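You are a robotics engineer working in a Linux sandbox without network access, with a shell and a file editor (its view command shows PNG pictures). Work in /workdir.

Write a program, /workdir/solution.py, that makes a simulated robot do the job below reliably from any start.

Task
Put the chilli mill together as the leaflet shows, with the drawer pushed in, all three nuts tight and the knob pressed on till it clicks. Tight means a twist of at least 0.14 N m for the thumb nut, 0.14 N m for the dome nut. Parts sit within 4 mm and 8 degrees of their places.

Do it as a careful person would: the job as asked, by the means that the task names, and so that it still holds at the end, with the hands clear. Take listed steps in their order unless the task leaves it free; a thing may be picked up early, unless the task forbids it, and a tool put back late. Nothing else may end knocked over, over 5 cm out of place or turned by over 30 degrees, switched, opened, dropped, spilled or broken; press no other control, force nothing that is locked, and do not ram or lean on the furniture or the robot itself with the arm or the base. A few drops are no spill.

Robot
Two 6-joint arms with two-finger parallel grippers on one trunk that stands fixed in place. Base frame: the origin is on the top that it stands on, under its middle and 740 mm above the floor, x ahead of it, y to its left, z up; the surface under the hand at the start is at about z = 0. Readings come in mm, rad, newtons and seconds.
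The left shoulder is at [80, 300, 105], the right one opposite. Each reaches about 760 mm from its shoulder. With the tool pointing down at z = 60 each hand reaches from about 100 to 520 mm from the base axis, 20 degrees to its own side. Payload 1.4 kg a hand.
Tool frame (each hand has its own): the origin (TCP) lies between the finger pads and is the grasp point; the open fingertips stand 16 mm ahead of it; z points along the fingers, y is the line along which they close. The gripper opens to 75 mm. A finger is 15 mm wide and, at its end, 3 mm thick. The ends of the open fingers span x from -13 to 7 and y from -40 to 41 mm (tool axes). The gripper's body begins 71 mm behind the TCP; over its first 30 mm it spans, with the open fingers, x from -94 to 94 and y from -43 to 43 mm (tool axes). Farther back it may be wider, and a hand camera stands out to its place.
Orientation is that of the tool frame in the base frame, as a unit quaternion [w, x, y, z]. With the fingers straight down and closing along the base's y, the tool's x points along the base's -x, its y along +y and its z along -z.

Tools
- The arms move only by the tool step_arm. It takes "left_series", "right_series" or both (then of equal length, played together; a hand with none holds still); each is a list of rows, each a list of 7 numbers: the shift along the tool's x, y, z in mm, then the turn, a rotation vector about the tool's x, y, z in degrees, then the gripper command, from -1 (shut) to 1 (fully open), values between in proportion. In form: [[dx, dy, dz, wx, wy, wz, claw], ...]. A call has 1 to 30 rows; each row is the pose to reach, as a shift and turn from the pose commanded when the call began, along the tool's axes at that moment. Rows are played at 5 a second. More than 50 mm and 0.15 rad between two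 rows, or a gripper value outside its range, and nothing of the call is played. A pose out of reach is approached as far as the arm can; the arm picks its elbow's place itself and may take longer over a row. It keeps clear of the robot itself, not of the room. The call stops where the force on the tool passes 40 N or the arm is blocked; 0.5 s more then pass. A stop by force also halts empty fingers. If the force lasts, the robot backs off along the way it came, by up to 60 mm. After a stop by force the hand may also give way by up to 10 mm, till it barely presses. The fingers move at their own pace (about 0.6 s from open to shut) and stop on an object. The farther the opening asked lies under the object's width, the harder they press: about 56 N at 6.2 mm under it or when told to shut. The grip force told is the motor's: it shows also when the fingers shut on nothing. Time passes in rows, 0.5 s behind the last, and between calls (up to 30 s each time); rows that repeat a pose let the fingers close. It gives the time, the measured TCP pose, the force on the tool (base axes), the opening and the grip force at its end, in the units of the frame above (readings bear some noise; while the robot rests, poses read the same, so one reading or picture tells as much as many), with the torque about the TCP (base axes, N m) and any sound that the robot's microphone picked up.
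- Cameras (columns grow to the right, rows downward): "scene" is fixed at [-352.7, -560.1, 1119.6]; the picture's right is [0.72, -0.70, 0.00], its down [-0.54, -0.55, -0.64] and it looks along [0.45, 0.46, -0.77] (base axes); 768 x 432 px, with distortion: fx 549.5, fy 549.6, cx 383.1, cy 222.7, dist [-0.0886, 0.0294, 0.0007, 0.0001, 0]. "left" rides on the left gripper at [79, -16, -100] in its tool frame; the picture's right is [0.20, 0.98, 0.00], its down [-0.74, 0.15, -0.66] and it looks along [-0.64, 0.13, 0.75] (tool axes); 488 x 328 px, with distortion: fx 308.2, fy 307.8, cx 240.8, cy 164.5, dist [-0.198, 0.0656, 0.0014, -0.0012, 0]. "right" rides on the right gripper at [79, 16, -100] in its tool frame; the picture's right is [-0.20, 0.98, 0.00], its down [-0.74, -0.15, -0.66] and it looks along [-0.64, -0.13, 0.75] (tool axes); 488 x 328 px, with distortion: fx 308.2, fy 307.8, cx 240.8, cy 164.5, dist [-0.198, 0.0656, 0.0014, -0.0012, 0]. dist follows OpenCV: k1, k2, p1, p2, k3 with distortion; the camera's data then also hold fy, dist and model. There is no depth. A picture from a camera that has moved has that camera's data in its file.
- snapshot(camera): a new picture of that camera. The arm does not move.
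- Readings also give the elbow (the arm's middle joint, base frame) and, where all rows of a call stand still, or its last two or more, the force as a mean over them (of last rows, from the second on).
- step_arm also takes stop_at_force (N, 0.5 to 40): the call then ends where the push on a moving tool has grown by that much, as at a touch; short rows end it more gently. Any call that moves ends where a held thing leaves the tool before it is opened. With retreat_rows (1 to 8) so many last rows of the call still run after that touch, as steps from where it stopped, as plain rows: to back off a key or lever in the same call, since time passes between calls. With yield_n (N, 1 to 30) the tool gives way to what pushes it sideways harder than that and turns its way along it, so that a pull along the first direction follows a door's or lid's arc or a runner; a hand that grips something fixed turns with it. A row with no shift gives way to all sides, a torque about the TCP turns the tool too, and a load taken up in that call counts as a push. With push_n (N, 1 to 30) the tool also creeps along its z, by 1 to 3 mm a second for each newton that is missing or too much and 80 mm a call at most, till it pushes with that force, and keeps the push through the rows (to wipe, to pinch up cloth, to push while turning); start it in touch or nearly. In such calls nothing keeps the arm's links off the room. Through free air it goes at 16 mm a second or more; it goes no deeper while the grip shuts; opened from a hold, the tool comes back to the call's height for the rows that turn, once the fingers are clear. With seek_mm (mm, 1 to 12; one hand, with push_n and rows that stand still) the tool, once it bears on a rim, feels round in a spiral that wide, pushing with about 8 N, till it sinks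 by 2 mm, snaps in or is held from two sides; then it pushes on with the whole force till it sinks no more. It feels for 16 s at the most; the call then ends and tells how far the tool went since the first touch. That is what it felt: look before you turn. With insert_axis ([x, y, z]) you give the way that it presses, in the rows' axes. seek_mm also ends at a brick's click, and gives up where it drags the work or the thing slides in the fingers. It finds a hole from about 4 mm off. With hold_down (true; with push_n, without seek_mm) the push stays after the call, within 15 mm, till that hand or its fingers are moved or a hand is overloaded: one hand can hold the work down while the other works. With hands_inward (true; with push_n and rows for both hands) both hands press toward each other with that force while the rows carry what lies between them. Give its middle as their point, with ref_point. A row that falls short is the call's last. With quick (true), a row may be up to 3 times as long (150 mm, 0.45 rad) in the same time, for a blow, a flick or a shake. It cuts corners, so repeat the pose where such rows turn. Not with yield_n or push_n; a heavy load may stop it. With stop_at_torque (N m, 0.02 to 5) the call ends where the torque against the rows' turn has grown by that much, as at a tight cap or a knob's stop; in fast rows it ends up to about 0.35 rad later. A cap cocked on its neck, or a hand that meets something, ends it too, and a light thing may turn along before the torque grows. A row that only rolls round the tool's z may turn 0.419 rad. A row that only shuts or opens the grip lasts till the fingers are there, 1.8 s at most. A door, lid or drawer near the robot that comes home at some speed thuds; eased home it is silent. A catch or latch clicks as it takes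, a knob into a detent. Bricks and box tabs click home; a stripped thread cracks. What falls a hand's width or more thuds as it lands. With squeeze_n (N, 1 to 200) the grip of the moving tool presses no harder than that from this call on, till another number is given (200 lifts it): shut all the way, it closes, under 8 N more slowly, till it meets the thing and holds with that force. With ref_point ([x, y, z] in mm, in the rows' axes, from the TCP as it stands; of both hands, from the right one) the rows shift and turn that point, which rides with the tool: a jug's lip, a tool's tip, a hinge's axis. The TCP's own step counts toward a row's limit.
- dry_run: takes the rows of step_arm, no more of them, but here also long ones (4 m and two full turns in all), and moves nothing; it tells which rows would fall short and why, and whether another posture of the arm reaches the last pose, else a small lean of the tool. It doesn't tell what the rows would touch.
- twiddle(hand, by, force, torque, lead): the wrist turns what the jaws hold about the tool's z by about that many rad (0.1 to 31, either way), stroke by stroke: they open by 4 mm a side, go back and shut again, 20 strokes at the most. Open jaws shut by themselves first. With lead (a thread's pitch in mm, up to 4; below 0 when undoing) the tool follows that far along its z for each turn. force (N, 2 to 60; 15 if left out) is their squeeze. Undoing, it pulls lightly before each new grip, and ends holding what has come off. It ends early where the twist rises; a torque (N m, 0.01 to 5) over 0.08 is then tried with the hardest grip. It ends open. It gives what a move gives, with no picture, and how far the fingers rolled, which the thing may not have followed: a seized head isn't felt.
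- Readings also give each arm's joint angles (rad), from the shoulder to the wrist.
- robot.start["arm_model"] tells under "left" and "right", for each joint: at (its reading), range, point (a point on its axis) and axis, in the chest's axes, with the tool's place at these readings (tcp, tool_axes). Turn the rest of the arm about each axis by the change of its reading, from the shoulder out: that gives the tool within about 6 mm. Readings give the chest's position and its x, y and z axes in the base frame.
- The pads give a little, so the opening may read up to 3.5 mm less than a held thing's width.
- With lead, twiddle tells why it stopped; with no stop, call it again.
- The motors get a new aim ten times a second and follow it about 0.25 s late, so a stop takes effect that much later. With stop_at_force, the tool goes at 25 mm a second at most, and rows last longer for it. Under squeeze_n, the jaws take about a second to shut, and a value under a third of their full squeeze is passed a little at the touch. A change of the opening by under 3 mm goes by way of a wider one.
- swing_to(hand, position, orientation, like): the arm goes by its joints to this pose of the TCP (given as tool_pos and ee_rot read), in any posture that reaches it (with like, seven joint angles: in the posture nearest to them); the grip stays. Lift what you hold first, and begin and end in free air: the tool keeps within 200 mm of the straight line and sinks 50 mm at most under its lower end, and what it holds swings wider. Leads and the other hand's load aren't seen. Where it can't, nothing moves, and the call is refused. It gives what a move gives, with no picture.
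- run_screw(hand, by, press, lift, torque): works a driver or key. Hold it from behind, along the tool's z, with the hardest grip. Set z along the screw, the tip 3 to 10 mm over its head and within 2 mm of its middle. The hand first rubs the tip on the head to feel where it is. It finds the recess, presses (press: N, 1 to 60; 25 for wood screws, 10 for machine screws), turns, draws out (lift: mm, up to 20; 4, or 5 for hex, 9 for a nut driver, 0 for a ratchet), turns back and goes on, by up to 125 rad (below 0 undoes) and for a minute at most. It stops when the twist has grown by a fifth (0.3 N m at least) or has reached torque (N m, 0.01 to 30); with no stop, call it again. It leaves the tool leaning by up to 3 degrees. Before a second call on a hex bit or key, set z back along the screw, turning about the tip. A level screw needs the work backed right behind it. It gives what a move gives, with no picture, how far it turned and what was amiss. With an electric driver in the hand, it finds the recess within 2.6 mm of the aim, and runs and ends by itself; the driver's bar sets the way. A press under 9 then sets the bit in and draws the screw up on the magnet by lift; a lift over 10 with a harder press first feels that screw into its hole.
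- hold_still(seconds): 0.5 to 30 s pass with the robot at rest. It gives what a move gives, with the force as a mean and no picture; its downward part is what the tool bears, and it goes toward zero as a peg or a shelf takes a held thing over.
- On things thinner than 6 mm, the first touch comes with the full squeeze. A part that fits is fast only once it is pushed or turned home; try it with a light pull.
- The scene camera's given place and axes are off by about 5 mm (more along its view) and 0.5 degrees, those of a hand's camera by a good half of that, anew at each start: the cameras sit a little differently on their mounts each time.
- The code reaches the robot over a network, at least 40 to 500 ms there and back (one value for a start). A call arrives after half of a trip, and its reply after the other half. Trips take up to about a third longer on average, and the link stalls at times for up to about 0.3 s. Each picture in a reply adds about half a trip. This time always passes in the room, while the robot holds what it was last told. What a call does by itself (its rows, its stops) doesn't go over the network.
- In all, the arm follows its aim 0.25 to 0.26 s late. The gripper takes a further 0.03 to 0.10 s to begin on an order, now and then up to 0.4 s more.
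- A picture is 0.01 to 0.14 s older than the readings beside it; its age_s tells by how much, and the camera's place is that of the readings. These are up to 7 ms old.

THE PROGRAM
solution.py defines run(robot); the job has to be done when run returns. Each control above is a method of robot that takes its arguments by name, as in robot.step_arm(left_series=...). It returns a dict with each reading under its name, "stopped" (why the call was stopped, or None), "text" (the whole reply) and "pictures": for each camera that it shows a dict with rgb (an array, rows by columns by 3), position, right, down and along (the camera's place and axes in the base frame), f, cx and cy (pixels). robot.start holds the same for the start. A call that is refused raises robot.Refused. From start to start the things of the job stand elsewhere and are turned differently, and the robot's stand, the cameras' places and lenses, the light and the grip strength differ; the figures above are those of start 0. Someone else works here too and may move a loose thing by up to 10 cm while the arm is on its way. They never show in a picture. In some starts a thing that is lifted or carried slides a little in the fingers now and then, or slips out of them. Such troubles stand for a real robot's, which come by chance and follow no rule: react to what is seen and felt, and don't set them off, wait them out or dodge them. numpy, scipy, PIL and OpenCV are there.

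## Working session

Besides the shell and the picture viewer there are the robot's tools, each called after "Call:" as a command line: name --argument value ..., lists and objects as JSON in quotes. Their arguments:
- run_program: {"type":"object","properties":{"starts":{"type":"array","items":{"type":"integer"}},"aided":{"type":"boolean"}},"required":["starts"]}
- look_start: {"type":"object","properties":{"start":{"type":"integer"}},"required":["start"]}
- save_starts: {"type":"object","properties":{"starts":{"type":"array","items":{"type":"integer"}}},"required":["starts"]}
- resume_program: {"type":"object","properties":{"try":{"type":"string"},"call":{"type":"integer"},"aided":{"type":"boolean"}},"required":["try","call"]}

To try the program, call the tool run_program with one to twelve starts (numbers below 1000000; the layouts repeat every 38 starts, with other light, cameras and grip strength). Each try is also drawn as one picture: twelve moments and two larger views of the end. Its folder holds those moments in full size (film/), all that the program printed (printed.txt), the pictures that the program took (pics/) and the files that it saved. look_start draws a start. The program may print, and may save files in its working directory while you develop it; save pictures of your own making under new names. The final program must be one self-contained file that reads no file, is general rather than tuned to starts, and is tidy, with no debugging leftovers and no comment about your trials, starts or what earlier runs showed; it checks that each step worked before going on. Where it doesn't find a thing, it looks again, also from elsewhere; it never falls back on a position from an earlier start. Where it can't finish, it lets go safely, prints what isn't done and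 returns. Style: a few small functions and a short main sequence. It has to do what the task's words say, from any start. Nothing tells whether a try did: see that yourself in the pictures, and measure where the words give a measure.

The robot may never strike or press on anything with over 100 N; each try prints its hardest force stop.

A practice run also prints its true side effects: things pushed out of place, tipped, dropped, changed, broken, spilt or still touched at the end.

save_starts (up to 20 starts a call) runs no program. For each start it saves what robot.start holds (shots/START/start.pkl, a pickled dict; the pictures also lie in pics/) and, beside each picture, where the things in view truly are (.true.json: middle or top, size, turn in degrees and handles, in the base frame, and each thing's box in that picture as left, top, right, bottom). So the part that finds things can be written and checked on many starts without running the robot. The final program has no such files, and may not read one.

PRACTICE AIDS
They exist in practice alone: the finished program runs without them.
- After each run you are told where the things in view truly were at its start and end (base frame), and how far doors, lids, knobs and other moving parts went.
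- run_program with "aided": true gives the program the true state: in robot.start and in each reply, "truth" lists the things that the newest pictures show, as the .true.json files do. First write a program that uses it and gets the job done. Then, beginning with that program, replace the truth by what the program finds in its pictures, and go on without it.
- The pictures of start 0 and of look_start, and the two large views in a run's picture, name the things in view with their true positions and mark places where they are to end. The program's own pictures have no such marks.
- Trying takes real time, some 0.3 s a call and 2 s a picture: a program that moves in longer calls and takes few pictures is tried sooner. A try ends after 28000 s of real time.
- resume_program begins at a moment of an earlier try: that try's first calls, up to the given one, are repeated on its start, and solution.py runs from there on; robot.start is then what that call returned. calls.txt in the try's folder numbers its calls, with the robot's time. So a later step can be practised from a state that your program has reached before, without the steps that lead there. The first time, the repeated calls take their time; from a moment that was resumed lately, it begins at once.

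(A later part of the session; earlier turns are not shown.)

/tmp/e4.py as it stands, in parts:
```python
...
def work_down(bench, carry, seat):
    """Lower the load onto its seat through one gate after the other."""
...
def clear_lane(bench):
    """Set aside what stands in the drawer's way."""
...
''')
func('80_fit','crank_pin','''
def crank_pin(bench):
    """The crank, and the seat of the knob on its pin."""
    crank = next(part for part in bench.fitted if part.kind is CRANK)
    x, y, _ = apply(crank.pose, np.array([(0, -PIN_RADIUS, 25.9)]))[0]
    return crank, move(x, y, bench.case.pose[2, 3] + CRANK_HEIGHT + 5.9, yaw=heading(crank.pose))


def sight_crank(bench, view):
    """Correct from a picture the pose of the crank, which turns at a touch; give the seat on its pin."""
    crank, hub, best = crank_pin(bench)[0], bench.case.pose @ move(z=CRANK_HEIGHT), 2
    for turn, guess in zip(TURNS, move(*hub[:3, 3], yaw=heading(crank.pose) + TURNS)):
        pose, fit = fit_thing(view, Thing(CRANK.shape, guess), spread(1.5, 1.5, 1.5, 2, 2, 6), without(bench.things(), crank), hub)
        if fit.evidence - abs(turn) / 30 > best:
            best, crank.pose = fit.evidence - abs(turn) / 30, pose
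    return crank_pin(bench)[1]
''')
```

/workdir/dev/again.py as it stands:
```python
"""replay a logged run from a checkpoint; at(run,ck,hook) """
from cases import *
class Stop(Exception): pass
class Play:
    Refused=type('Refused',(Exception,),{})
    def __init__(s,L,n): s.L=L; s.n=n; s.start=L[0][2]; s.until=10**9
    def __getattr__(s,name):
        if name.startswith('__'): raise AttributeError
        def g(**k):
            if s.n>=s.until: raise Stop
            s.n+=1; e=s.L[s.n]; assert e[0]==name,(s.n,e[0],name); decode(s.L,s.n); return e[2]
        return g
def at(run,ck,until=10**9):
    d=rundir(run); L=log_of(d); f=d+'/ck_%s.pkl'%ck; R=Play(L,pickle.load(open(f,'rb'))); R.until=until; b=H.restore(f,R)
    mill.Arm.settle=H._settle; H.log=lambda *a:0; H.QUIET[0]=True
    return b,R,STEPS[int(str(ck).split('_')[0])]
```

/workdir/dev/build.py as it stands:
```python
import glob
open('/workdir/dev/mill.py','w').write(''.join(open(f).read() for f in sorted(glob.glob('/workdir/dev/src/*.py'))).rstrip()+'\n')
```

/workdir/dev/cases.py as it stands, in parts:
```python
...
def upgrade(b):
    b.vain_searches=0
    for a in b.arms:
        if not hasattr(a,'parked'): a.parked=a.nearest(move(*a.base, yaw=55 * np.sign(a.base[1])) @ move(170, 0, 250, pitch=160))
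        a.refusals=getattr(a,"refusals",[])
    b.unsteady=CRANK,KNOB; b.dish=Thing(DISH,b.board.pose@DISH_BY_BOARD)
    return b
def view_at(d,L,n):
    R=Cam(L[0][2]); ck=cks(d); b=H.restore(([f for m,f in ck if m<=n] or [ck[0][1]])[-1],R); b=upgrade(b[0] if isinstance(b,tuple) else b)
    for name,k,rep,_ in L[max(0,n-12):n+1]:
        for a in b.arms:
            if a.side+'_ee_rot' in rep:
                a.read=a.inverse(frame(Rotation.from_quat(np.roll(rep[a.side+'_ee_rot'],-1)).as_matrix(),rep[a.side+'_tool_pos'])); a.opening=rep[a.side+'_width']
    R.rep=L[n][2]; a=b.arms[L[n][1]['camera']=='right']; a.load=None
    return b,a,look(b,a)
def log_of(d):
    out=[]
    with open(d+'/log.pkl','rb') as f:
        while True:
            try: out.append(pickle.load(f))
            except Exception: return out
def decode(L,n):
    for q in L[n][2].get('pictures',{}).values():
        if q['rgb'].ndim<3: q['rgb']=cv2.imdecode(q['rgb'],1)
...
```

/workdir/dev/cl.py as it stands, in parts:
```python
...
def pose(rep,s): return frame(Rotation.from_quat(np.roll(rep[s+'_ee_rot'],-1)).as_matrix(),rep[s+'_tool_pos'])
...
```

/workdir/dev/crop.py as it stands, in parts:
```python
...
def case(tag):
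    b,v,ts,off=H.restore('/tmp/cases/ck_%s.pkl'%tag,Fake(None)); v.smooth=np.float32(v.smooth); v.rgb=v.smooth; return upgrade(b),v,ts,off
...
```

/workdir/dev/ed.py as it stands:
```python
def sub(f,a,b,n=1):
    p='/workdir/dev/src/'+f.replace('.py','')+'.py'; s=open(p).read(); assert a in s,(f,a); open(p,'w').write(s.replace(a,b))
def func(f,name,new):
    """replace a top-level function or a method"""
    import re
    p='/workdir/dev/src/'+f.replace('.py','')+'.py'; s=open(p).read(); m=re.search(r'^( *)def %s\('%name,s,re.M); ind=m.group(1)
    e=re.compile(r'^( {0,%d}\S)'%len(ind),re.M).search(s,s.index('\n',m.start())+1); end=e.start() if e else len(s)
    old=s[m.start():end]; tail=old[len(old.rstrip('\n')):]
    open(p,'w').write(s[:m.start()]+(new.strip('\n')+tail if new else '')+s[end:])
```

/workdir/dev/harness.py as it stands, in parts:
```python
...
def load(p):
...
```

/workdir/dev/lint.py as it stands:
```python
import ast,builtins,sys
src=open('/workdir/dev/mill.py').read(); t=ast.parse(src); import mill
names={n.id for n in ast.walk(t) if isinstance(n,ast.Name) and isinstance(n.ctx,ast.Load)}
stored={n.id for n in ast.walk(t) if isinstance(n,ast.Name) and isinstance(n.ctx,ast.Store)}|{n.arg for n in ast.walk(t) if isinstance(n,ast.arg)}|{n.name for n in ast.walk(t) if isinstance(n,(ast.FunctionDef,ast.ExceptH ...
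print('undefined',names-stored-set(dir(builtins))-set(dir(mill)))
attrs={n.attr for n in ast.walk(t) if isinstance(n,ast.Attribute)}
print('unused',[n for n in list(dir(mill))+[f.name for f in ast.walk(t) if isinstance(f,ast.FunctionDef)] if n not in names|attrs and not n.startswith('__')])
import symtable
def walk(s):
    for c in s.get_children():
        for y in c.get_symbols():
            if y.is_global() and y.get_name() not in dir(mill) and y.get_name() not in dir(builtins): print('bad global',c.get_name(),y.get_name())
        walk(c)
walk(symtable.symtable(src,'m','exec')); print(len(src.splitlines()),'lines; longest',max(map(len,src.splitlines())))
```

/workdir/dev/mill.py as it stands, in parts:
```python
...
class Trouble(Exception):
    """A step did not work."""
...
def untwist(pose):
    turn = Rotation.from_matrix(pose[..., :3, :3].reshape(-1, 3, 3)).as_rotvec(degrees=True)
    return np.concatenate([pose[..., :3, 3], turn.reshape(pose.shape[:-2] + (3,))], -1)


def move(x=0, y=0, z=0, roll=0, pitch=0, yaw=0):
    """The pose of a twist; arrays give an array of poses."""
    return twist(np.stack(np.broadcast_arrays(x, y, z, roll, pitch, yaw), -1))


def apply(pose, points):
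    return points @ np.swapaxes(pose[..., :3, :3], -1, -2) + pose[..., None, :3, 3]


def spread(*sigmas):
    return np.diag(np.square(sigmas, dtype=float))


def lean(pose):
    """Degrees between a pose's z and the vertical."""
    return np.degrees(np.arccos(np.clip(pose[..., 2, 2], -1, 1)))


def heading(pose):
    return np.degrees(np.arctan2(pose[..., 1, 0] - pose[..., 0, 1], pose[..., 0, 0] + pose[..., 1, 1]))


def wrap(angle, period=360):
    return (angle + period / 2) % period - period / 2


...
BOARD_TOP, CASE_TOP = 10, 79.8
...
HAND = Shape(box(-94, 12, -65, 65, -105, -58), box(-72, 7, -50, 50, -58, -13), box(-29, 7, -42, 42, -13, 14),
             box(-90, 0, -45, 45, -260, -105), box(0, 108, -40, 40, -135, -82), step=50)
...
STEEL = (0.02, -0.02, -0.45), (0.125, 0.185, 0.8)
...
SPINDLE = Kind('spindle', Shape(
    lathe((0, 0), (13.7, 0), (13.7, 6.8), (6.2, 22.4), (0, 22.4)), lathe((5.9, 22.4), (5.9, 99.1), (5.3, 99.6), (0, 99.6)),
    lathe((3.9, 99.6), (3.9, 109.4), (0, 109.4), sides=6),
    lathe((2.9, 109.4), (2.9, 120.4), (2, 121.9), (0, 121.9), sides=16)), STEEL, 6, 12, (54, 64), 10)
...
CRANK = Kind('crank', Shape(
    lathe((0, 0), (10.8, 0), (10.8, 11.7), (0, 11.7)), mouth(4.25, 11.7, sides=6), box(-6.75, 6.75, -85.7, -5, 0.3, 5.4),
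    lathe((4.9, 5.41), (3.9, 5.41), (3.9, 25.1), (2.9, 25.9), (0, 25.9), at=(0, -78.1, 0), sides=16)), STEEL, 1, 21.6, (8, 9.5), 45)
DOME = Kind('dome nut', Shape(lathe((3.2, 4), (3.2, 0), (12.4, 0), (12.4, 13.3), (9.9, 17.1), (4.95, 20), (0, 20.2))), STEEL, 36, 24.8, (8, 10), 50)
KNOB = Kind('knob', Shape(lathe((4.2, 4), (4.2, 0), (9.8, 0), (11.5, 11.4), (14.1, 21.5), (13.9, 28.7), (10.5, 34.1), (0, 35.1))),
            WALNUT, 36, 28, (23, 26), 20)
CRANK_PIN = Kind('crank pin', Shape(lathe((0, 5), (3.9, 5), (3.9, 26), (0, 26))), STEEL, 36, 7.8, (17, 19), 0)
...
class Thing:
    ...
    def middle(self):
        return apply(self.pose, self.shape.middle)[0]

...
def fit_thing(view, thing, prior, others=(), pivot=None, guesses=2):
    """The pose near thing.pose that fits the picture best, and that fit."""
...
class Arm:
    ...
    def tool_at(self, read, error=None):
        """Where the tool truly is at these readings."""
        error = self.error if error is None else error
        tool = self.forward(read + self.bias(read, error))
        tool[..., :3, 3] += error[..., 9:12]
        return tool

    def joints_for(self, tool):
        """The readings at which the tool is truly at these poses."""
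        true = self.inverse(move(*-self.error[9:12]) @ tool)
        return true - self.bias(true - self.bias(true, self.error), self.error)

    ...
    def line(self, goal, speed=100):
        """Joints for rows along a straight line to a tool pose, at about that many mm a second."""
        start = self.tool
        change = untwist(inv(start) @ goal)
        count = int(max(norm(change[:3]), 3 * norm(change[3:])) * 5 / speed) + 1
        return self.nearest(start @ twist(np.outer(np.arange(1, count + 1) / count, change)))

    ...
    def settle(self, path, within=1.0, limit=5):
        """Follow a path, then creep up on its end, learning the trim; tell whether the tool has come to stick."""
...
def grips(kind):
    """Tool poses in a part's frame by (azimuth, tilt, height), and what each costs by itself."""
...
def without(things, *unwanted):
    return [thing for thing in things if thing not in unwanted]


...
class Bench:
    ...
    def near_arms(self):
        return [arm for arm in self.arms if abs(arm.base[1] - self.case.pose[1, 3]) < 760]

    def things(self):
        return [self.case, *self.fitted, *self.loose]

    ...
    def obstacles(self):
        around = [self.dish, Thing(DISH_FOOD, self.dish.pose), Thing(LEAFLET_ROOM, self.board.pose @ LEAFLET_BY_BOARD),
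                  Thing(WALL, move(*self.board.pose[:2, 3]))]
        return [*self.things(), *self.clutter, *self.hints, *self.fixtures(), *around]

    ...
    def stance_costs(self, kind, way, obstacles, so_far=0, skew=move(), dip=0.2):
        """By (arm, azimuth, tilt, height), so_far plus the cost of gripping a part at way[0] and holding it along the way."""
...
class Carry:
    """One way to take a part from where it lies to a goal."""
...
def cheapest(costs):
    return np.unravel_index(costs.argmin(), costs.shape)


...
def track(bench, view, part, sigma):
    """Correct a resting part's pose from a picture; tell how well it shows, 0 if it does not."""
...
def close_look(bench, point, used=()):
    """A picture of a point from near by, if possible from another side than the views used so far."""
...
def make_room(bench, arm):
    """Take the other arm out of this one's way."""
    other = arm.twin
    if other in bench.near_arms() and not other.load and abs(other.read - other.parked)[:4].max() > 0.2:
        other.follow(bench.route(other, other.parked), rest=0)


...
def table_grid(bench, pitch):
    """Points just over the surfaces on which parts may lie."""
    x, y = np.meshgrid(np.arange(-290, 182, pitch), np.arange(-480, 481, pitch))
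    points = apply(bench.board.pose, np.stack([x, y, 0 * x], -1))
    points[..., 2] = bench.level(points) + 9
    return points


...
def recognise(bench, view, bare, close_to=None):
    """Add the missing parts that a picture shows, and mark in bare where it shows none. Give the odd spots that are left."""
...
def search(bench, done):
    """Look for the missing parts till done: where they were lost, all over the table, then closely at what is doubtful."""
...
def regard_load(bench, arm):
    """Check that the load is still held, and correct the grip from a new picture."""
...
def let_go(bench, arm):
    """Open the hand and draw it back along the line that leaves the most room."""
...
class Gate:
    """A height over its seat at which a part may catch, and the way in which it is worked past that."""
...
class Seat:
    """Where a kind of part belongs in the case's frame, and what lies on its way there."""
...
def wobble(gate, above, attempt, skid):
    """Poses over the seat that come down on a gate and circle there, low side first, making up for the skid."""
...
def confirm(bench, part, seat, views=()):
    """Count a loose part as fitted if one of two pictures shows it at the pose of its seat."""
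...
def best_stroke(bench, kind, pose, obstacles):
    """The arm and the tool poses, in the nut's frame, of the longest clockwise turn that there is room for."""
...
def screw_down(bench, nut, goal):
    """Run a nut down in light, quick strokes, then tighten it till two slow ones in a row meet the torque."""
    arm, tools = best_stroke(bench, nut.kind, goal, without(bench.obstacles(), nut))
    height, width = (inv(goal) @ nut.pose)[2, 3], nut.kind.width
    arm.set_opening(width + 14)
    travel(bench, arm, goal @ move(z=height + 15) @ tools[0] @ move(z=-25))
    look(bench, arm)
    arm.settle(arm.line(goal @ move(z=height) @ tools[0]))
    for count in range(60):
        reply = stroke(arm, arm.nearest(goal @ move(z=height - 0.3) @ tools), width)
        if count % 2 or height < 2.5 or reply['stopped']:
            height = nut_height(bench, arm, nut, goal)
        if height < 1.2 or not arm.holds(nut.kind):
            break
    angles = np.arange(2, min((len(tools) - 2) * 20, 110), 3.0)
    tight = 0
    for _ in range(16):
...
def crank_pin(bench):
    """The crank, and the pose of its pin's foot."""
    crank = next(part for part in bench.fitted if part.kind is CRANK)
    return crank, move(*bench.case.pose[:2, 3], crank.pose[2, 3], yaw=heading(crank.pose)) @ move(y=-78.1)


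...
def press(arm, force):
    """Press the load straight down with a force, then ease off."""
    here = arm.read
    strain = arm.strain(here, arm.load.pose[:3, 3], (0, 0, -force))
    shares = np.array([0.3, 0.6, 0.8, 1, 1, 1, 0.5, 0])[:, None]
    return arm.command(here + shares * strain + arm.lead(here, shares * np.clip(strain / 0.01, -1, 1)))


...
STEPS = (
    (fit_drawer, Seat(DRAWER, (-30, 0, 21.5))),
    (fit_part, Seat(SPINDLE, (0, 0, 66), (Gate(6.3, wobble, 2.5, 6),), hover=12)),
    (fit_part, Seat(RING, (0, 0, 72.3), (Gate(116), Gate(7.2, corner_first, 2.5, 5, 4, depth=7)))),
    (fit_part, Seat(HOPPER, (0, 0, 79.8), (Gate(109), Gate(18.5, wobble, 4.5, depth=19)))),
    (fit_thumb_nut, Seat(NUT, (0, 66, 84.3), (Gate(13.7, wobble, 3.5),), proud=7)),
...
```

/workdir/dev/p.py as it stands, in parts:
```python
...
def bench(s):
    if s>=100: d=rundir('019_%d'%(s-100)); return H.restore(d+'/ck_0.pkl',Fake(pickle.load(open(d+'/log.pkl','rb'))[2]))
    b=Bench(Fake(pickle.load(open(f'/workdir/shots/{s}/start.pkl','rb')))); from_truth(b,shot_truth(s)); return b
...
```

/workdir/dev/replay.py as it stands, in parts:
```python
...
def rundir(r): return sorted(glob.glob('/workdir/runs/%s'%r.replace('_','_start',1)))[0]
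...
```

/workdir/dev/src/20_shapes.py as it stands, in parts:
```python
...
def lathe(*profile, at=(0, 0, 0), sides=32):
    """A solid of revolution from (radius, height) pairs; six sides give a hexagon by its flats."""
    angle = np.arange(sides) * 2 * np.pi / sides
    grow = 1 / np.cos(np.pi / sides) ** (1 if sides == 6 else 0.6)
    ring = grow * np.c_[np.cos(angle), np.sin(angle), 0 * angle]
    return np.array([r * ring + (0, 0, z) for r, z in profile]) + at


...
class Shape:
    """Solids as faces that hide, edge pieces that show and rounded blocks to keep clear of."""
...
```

```bash
mkdir -p /tmp/old; cp /tmp/mill_024.py /tmp/old/mill.py; cat > /tmp/q6.py <<'EOF'
import sys; sys.path.insert(0,'/tmp/old'); import mill; sys.path.insert(0,'/workdir/dev')
from again import *
np.set_printoptions(precision=1,suppress=True)
lk=mill.look; last={}
def look(b,a): last['v']=lk(b,a); return last['v']
mill.look=look
al=mill.align
def align(b,arm,pose,within):
    al(b,arm,pose,within); v=last['v']; T={t['name']:t for t in R.L[R.n][2]['truth']}
    crank,pin=crank_pin(b); hub=move(*b.case.pose[:2,3],b.case.pose[2,3]+164.3)
    if 'mill crank' not in T: print(' no crank'); return
    c=T['mill crank']; k=T['crank knob']; tp=np.array(c['centre'][:2])+40.6*np.array([np.cos(np.radians(c['yaw'])),np.sin(np.radians(c['yaw']))]); true=tp-k['centre'][:2]
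    kn=arm.load.middle[:2]; out=[]
    res=sorted([(fit_thing(v,Thing(CRANK.shape,hub@move(yaw=heading(crank.pose)+t),CRANK),spread(1.5,1.5,1.5,2,2,6),without(b.things(),crank),hub),t) for t in range(-180,180,15)],key=lambda o:-o[0][1].evidence)
    (pose,fit),t=res[0]; p=apply(pose,np.array([[0,-78.1,25.9]]))[0]
    far=[(f.evidence,t2) for (q,f),t2 in res if abs(wrap(heading(q)-heading(pose)))>12][0]
    print(run,R.n,arm.side[0],'old',pin[:2,3]-kn-true,'new',p[:2]-kn-true,'t',t,'ev %.1f'%fit.evidence,'second %.1f at %d'%far,flush=True)
mill.align=align
for s in map(int,sys.argv[1:]):
  for ck in ['10']+(['10_910','10_1025'] if s==148 else []):
    run='024_%d'%s; b,R,(f,seat)=at(run,ck)
    try: f(b,seat)
    except (Stop,Trouble): pass
EOF
cd /tmp; export OPENBLAS_NUM_THREADS=1; (python q6.py 114 117 120 122 128 > q6a.txt 2>&1 &); timeout 500 python q6.py 137 139 146 148 150 > q6b.txt 2>&1; cat q6a.txt q6b.txt
```

```text
024_114 817 r old [1.9 1. ] new [0.6 0.3] t -15 ev 30.4 second 2.8 at -180
024_117 824 r old [1.2 0.7] new [-0.4  0.3] t 0 ev 32.5 second -2.5 at -90
024_120 770 r old [2.1 0.4] new [ 1.4 -0.1] t 0 ev 29.7 second -2.1 at -180
024_122 880 r old [0. 1.] new [-0.5  0.7] t 0 ev 30.6 second 1.0 at -180
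024_128 727 r old [-0.6  0.5] new [0.  0.8] t 0 ev 17.5 second -1.8 at 165
024_128 749 r old [-1.3  0.1] new [0.2 0.7] t 0 ev 17.2 second -2.1 at 135
024_137 863 l old [-0.2  0.7] new [ 1.1 -0.2] t 0 ev 27.2 second -0.0 at -180
024_139 844 l old [ 1.5 -0.4] new [ 1.1 -1.2] t -15 ev 24.7 second -0.0 at -180
024_146 873 r old [-0.3  0.6] new [-0.   1.1] t 0 ev 31.0 second 1.5 at -180
024_148 895 l old [-1.   0.4] new [ 0.9 -0.6] t -15 ev 24.1 second -0.0 at -180
024_148 986 r old [-11.4   2.3] new [0.9 1.1] t 15 ev 32.3 second -0.1 at 135
024_148 1105 r old [-12.7  -0.4] new [-0.6  0.5] t 0 ev 16.3 second -6.5 at -15
024_148 1128 r old [-14.3   0.9] new [-2.1  1.9] t 0 ev 14.7 second -7.2 at -15
024_150 820 r old [1.2 0.6] new [-0.7  1.3] t -15 ev 32.6 second -0.5 at 120
```

```bash
cd /workdir/dev; python - <<'EOF'
s=open('/tmp/e4.py').read()
i=s.index("func('80_fit','crank_pin'")
s=s[:i]+'''
func('80_fit','crank_pin',\'\'\'
def crank_pin(bench):
    """The crank, and the seat of the knob on its pin."""
    crank = next(part for part in bench.fitted if part.kind is CRANK)
    x, y, _ = apply(crank.pose, np.array([(0, -78.1, 25.9)]))[0]
    return crank, move(x, y, bench.case.pose[2, 3] + CRANK_HEIGHT + 5.7, yaw=heading(crank.pose))


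def sight_crank(bench, view):
    """Find in a picture how the crank stands, since it turns at a touch; give the seat on its pin."""
    crank, hub = crank_pin(bench)[0], bench.case.pose @ move(z=CRANK_HEIGHT)
    prior, others = spread(1.5, 1.5, 1.5, 2, 2, 6), without(bench.things(), crank)
    pose, fit = max((fit_thing(view, Thing(CRANK.shape, guess, CRANK), prior, others, hub)
                     for guess in move(*hub[:3, 3], yaw=heading(crank.pose) + np.arange(0, 360, 15))),
                    key=lambda option: option[1].evidence)
    if fit.evidence > 7:
        crank.pose = pose
    return crank_pin(bench)[1]
\'\'\')
sub('20_shapes',"BOARD_TOP, CASE_TOP = 10, 79.8","BOARD_TOP, CASE_TOP, CRANK_HEIGHT = 10, 79.8, 164.3")
sub('20_shapes',"Shape(lathe((0, 5), (3.9, 5), (3.9, 26), (0, 26))), STEEL, 36, 7.8, (17, 19), 0)","Shape(lathe((0, 0), (3.9, 0), (3.9, 20), (0, 20))), STEEL, 36, 7.8, (11.3, 13.3), 0)")
sub('90_main',"Seat(CRANK, (0, 0, 164.3)","Seat(CRANK, (0, 0, CRANK_HEIGHT)")
sub('90_main',"(Gate(20.5, wobble, 3.5, depth=12),)))","(Gate(20.2, wobble, 3.5, depth=12),), sight=sight_crank))")
sub('80_fit',"""    track(bench, look(bench, holder), crank, 4)
    holder.settle(holder.line(crank_pin(bench)[1] @ tool))
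""","""    holder.settle(holder.line(sight_crank(bench, look(bench, holder)) @ tool))
""")
sub('80_fit',"""    let_go(bench, holder)
    track(bench, look(bench, holder), crank, 4)
""","""    let_go(bench, holder)
    sight_crank(bench, look(bench, holder))
""")
sub('80_fit',"goal = crank_pin(bench)[1] @ move(z=5.4)","goal = crank_pin(bench)[1]")
func('80_fit','press_home',\'\'\'
def press_home(bench, arm, goal):
    """Press the knob on till it is heard to snap, or is seen to be home after a firm press."""
    for force in (6, 12, 18, 24, 24):
        if lean(arm.load.pose) > 10:
            break
        snapped = press(arm, force).get('heard') in ('snap', 'click')
        regard_load(bench, arm)
        if (arm.load.pose - goal)[2, 3] < (3 if snapped else 1.5 if force > 12 else -np.inf):
            return
    raise Trouble('the knob does not click')
\'\'\')
func('90_main','inspect',\'\'\'
def inspect(bench, done):
    """After a mishap, see how the crank stands, and check the part fitted last if it is one that can fall off."""
    if any(part.kind is CRANK for part in bench.fitted):
        sight_crank(bench, close_look(bench, bench.case.pose[:3, 3] + (0, 0, CRANK_HEIGHT)))
    if bench.fitted and (bench.fitted[-1].kind is SPINDLE or len(bench.fitted) > done):
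        bench.loose.append(bench.fitted.pop())
        confirm(bench, bench.loose[-1], bench.loose[-1].pose)
\'\'\')
'''
open('/tmp/e4.py','w').write(s)
EOF
python /tmp/e4.py && python build.py && python lint.py; grep -hE "^\S+ \S+ +(load|press)|DONE|STEP" /workdir/runs/024_start1{14,17,20,37}/out.txt | grep -A14 "STEP 10" | grep -vE "STEP make|DONE make" | cut -c1-150
```

```text
undefined set()
unused ['run', 'run']
2143 lines; longest 152
[785 1450s] STEP 10 knob
[804 1474s]   load knob [-159.33 -149.38   20.19   -0.71    0.58    1.5 ] spindle[315.  10. 137.] y-107 t1 knob[ 156. -141.   48.] y-126 t0
[806 1480s]   load knob [ -12.95  -76.07  219.29    0.28    0.16 -115.09] spindle[315.  10. 137.] y-107 t1 knob[302. -67. 247.] y118 t1
[812 1486s]   load knob [  -9.24  -76.68  195.99    0.57   -0.02 -115.48] spindle[315.  10. 137.] y-107 t1 knob[307. -67. 223.] y118 t1
[817 1491s]   load knob [  -7.03  -77.38  195.34   -0.04   -0.   -115.96] spindle[315.  10. 137.] y-107 t1 knob[309. -68. 222.] y118 t0
[820 1500s]   load knob [  -7.12  -78.37  174.03   -1.61    0.1  -116.48] spindle[315.  10. 137.] y-104 t0 knob[310. -68. 201.] y118 t0
[821 1502s] press 6 [-0.2, -0.7, -0.8]
[822 1502s]   load knob [  -7.23  -78.54  171.53   -2.52   -0.08 -116.54] spindle[315.  10. 137.] y-104 t0 knob[310. -68. 199.] y118 t1
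[829 1510s]   load knob [  -0.42  -76.78  172.38   -1.83   -0.12 -116.65] spindle[316.  11. 137.] y-101 t1 knob[316. -66. 200.] y119 t1
[832 1513s]   load knob [   1.35  -76.9   171.8    -0.94   -0.06 -117.12] spindle[316.  11. 137.] y-100 t1 knob[317. -67. 200.] y118 t0
[836 1516s]   load knob [   1.25  -77.42  171.62   -0.74    0.04 -117.45] spindle[316.  11. 137.] y-99 t0 knob[317. -67. 199.] y118 t0
[840 1520s]   load knob [   0.7   -77.68  171.33   -0.53    0.09 -117.94] spindle[316.  11. 137.] y-99 t0 knob[316. -67. 199.] y118 t0
[843 1523s] DONE 10 knob
--
[798 1413s] STEP 10 knob
[815 1432s]   load knob [  83.27 -337.41   29.42   -0.08    0.43   -0.09] spindle[315.  10. 137.] y-94 t1 knob[ 399. -327.   58.] y-103 t0
[817 1435s]   load knob [  1.26 -74.45 215.87  -0.34   0.17   3.56] spindle[315.  10. 137.] y-94 t1 knob[317. -64. 244.] y-100 t0
[820 1438s]   load knob [  2.97 -75.81 196.12  -0.13  -0.31   3.48] spindle[315.  10. 137.] y-94 t1 knob[318. -66. 224.] y-101 t0
[824 1441s]   load knob [  3.69 -77.23 195.38  -0.13   0.01   2.58] spindle[315.  10. 137.] y-94 t1 knob[319. -67. 223.] y-102 t0
[827 1449s]   load knob [  4.55 -77.91 175.81  -0.3    0.35   2.29] spindle[315.  10. 137.] y-92 t0 knob[320. -68. 204.] y-102 t0
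[828 1452s] press 6 [-0.6, 0.9, 0.2]
[829 1452s]   load knob [  2.68 -78.31 170.7   -1.16   1.35   2.05] spindle[316.  10. 137.] y-93 t1 knob[319. -68. 199.] y-102 t1
[833 1456s]   load knob [  2.52 -77.53 171.16  -0.97   1.12   1.52] spindle[316.  10. 137.] y-94 t1 knob[319. -67. 199.] y-103 t1
[836 1458s]   load knob [  1.81 -77.62 171.11  -0.82   0.89   1.36] spindle[316.  10. 137.] y-94 t0 knob[318. -67. 199.] y-103 t1
[838 1460s]   load knob [  1.75 -77.6  170.96  -0.76   0.71   1.33] spindle[316.  10. 137.] y-94 t0 knob[318. -67. 199.] y-103 t0
[840 1462s]   load knob [  1.68 -77.61 170.96  -0.85   0.55   1.38] spindle[315.  11. 137.] y-94 t0 knob[318. -67. 199.] y-103 t0
[842 1463s]   load knob [  1.71 -77.61 170.91  -0.86   0.44   1.43] spindle[315.  11. 137.] y-94 t0 knob[317. -67. 199.] y-103 t0
[845 1466s] DONE 10 knob
--
[736 1502s] STEP 10 knob
[750 1526s]   load knob [-163.2  -142.8    18.57   -0.01    0.05    0.11] spindle[316.  60. 137.] y-98 t1 knob[152. -83.  46.] y-84 t0
[752 1530s]   load knob [  6.89 -77.24 216.01   0.18  -0.59  23.82] spindle[316.  60. 137.] y-98 t1 knob[323. -19. 244.] y-62 t1
[759 1538s]   load knob [  6.   -78.74 196.25  -0.46  -0.18  22.87] spindle[316.  60. 137.] y-98 t1 knob[322. -20. 224.] y-63 t0
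[763 1543s]   load knob [  5.95 -77.78 195.63  -0.36  -0.3   22.81] spindle[316.  60. 137.] y-98 t1 knob[323. -19. 223.] y-64 t0
[770 1551s]   load knob [  2.83 -77.91 194.75  -0.16   0.17  22.69] spindle[316.  60. 137.] y-98 t1 knob[321. -19. 222.] y-64 t1
[773 1560s]   load knob [  3.72 -78.7  174.21  -0.18   0.53  21.79] spindle[316.  60. 137.] y-96 t1 knob[323. -19. 201.] y-64 t1
[774 1564s] press 6 [-1.4, -0.2, -1.1]
[775 1564s]   load knob [  4.24 -78.04 171.69  -0.25   0.53  22.21] spindle[317.  60. 137.] y-97 t1 knob[323. -18. 199.] y-64 t1
[779 1569s]   load knob [  3.9  -78.35 171.02  -0.1    0.5   21.77] spindle[317.  60. 137.] y-97 t1 knob[322. -19. 198.] y-65 t1
[783 1574s]   load knob [  1.51 -78.24 171.2   -0.26   0.56  22.06] spindle[315.  60. 137.] y-98 t1 knob[319. -18. 199.] y-64 t1
[785 1576s]   load knob [  1.08 -78.03 171.3   -0.45   0.43  22.64] spindle[315.  60. 137.] y-98 t0 knob[318. -18. 199.] y-64 t0
[788 1580s] DONE 10 knob
--
[839 1860s] STEP 10 knob
[854 1886s]   load knob [-152.49 -132.74   22.03   -1.4    -0.25    0.72] spindle[315. 110. 137.] y-97 t1 knob[162. -23.  50.] y-178 t0
[856 1890s]   load knob [  1.39 -79.45 220.37  -0.19   0.49   2.22] spindle[315. 110. 137.] y-97 t1 knob[315.  29. 249.] y-177 t1
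[863 1899s]   load knob [  1.62 -77.23 196.41  -0.07  -0.08   1.72] spindle[315. 110. 137.] y-97 t1 knob[316.  32. 224.] y-177 t1
[866 1909s]   load knob [  0.66 -78.27 179.22  -0.12   0.08   1.51] spindle[316. 110. 137.] y-98 t0 knob[316.  31. 207.] y-178 t1
[867 1912s] press 6 [0.3, 1.1, -2.7]
[868 1912s]   load knob [ -1.56 -77.58 171.01   0.91   0.96   1.39] spindle[315. 111. 137.] y-99 t0 knob[314.  32. 199.] y-178 t1
[873 1919s]   load knob [ -0.83 -78.32 170.61   0.57   0.87   1.36] spindle[316. 110. 137.] y-99 t1 knob[315.  32. 199.] y-178 t1
[876 1923s] DONE 10 knob
```

```bash
cd /workdir/runs; python - <<'EOF'
import re,glob,numpy as np,collections
base={'thumb nut':84.3,'dome nut':177,'spindle':66,'burr ring':72.3,'hopper':79.8,'lid':132.4,'spacer ring':153.3,'crank':164.3}
res=collections.defaultdict(list)
for f in sorted(glob.glob('02[34]_*/out.txt')):
    last=None
    for l in open(f):
        m=re.search(r'load ([a-z ]+) \[([^\]]+)\]',l)
        if m: last=(m[1],[float(x) for x in m[2].split()])
        m=re.search(r'CONFIRMED ([a-z ]+?) [a-z]+\[',l) or re.search(r'CONFIRMED (thumb nut|dome nut|spindle|burr ring|hopper|lid|spacer ring|crank)',l)
        if m and last and last[0] in base and l.split('CONFIRMED ')[1].startswith(last[0]): res[last[0]].append(round(last[1][2]-base[last[0]],1)); last=None
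for k,v in res.items(): print(k,sorted(v))
EOF
```

```text
spindle [-1.0, -0.1, 0.1, 0.3, 0.4, 0.4, 0.4, 0.5, 0.5, 0.6, 0.7, 0.8]
burr ring [-2.3, 0.1, 0.2, 0.4, 0.4, 0.4, 0.6, 0.7, 0.7, 0.7, 0.9, 1.0]
hopper [0.2, 0.2, 0.3, 0.5, 0.5, 0.6, 0.6, 0.7, 0.8, 0.8, 1.0, 1.2]
thumb nut [5.5, 6.4, 6.4, 6.5, 6.5, 6.5, 6.7, 6.7, 6.7, 6.8, 6.8, 6.8, 6.8, 6.9, 6.9, 7.1, 7.1, 7.2, 8.0, 8.4, 9.1, 9.4, 9.9]
lid [-0.2, -0.1, 0.0, 0.1, 0.2, 0.2, 0.3, 0.3, 0.4, 0.9, 1.0]
spacer ring [-0.7, -0.7, -0.6, -0.5, -0.4, -0.3, -0.2, 0.4, 5.2, 7.9, 9.2]
crank [0.4, 0.7, 0.7, 0.9, 1.0, 1.2, 1.4, 1.5, 1.5, 1.6, 2.0]
dome nut [5.8, 5.9, 6.0, 6.1, 6.2, 6.3, 6.3, 6.4, 6.6, 6.7]
```

```bash
cd /workdir/dev; python - <<'EOF'
from ed import *
sub('60_find',"if other in bench.near_arms() and not other.load and abs(","if not other.load and abs(")
EOF
python build.py; cat > /tmp/d28.py <<'EOF'
import sys; sys.path.insert(0,'/workdir/dev')
from p import *
for s in (28,27,37,4,0,17):
    b=bench(s); b.loose=[p for p in b.loose if p.kind is KNOB]
    for f,seat in STEPS[:-1]: b.fitted.append(Thing(seat.kind.shape,b.case.pose@move(*seat.place),seat.kind))
    nut=b.fitted[-1]; goal=nut.pose
    (crank, pin), (tools, own), holder = crank_pin(b), grips(CRANK_PIN), b.arms[1]
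    turning = [Thing(HAND, goal @ move(z=20, yaw=yaw) @ move(pitch=150)) for yaw in (-20, -90)]
    costs = b.stance_costs(CRANK_PIN, [pin], without(b.obstacles(), crank) + turning, own, dip=-0.3)[1]
    tool=tools[cheapest(costs)]; j=holder.joints_for(pin@tool)
    print(s,'cost %.1f'%costs.min(),'tilt %.0f'%(180-lean(tool)),j, 'miss',(holder.tool_at(j)-pin@tool)[:3,3], holder.lengths, holder.base)
    holder.read=j; holder.load=crank; holder.grip=inv(holder.tool)@crank.pose
    a,t=best_stroke(b,DOME,goal,without(b.obstacles(),nut)); print('   ',a.side,len(t),'tilt %.0f'%(180-lean(t[0])))
EOF
python /tmp/d28.py
```

```text
28 cost 8.2 tilt 105 [ 1.24 -0.31  0.38 -0.33  0.02 -0.  ] miss [0. 0. 0.] [264.04 252.33  74.06] [  60.1 -299.9    0. ]
    left 4 tilt 45
27 cost 2.3 tilt 75 [ 1.18 -0.82  0.82  0.26 -0.04 -0.01] miss [ 0. -0. -0.] [264.07 252.25  73.98] [  60.1 -300.     0. ]
    left 4 tilt 30
37 cost 1.3 tilt 60 [ 1.03 -1.43  1.48  0.47 -0.01 -0.01] miss [0. 0. 0.] [264.06 252.25  73.97] [  59.9 -300.1    0. ]
    left 5 tilt 45
4 cost 1.3 tilt 60 [ 0.86 -1.74  1.78  0.49 -0.17 -0.1 ] miss [-0. -0.  0.] [263.98 252.25  73.93] [  60.  -300.1    0. ]
    left 5 tilt 52
0 cost 1.3 tilt 60 [ 0.42 -1.83  1.79  0.84 -0.8  -0.64] miss [-0. -0.  0.] [264.07 252.24  74.04] [  59.9 -300.     0. ]
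    left 6 tilt 45
17 cost 1.3 tilt 60 [ 0.05 -1.96  1.85  1.1  -0.93 -0.87] miss [-0.  0.  0.] [263.99 252.31  73.94] [  60.1 -300.     0. ]
    left 6 tilt 60
```

```bash
cd /workdir/dev; python - <<'EOF'
from ed import *
sub('80_fit',"for count in range(60):","for count in range(90):")
s=open('cases.py').read()
s=s.replace("    b.vain_searches=0\n","    b.vain_looks=0; b.hints=[]\n")
open('cases.py','w').write(s)
EOF
python build.py; cat > /tmp/smoke.py <<'EOF'
import sys; sys.path.insert(0,'/workdir/dev')
from again import *
H.log=lambda *a:0
d=rundir('024_114'); L=log_of(d)
n=max(i for i in range(818) if L[i][0]=='snapshot'); decode(L,n); b,a,v=view_at(d,L,n)
print(untwist(sight_crank(b,v)))
mill.look=lambda b,a:v
mill.travel=lambda *a:0
for x in b.arms: x.set_opening=lambda *a,**k:0
inspect(b,len(b.fitted)); 
knob=[p for p in b.loose if p.kind is KNOB][0]; a.load=knob; a.grip=inv(grips(KNOB)[0][0,26,0])
def al(b,arm,pose,w): arm.load.pose=pose; print('align',pose[:3,3],w)
def st(arm,poses): arm.load.pose=poses[-1]; print('steer',poses[-1][:3,3])
mill.align=al; mill.steer=st; mill.regard_load=lambda *a:0
for f,seat in STEPS[1:]:
    G=b.case.pose@move(*seat.place); knob.pose=G@move(z=130); print(seat.kind.name); work_down(b,Carry(0,a,np.eye(4),G),seat)
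print(untwist(wobble(STEPS[8][1].gates[1],4,3,np.zeros(2)))[::3].round(1))
a.load=None
n=[i for i in range(100) if L[i][0]=='snapshot' and L[i][1]['camera']!='scene'][1]; decode(L,n); b,a,v=view_at(d,L,n); b.loose=[]
for x in b.arms: x.set_opening=lambda *a,**k:0
mill.look=lambda b,a:v
mill.travel=lambda b,a,t:print('travel',a.side,t[:3,3])
close_look(b,np.array([200,100,19.]),[v])
bare=np.zeros(table_grid(b,4).shape[:2],bool); recognise(b,v,bare); print([p.kind.name for p in b.loose],[p.kind.name for p in b.hints])
close_look(b,np.array([200,100,19.]),[v]); clear_lane(b)
EOF
python /tmp/smoke.py 2>&1 | tail -75
```

```text
[303.01 -64.8  179.97   0.     0.    -5.94]
spindle
align [311.95  13.81  94.27] 1
steer [311.94  13.81  73.27]
burr ring
align [311.96  13.81 204.27] 2
align [311.95  13.81  93.47] 1
steer [311.94  13.81  79.47]
hopper
align [311.96  13.81 204.77] 2
align [311.95  13.81 112.27] 1
steer [311.95  13.81  86.27]
thumb nut
align [312.32  79.81 112.97] 1
steer [312.32  79.81  98.97]
thumb nut
align [311.58 -52.19 112.97] 1
steer [311.57 -52.19  98.97]
lid
align [311.96  13.81 202.87] 1
steer [311.96  13.81 176.87]
steer [311.96  13.81 152.37]
steer [311.95  13.81 139.87]
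spacer ring
align [311.96  13.81 202.87] 1
steer [311.96  13.81 176.87]
steer [311.96  13.81 159.57]
crank
align [311.96  13.81 202.87] 1
steer [311.96  13.81 184.87]
steer [311.96  13.81 171.37]
dome nut
align [311.96  13.81 202.87] 1
steer [311.96  13.81 188.87]
knob
align [311.52 -64.29 207.87] 3
align [303.02 -64.79 205.17] 1
steer [303.02 -64.79 185.17]
[[  0.    0.   12.1   0.    0.    0. ]
 [ -0.2   0.6   8.7  -0.6  -0.2   4.7]
 [ -1.9  -1.4   7.5   1.2  -1.6   8.4]
 [  2.2  -1.6   7.5   1.2   1.6 -17.2]
 [  1.    2.9   7.4  -1.9   0.6 -19.4]
 [ -3.4   0.    7.3  -0.   -2.   12. ]
 [  1.2  -3.6   7.2   1.9   0.6  29.6]
 [  2.8   2.1   7.1  -0.8   1.1   0. ]
 [ -1.6   1.2   4.2  -0.4  -0.5 -15.7]
 [ -0.2  -0.5  -0.    0.   -0.   -1.7]]
travel right [140.   100.   122.92]
['spindle'] ['burr ring', 'dome nut']
travel right [164.76  87.17  83.95]
```

```bash
cd /workdir/dev; rm -rf src_025; cp -r src src_025; mkdir -p /tmp/v25; cp mill.py /tmp/v25/mill.py; cat /workdir/solution.py
```

```text
import sys; sys.path.insert(0,'/workdir/dev')
from exp import *
def run(robot): main(robot,limit=2400)
```

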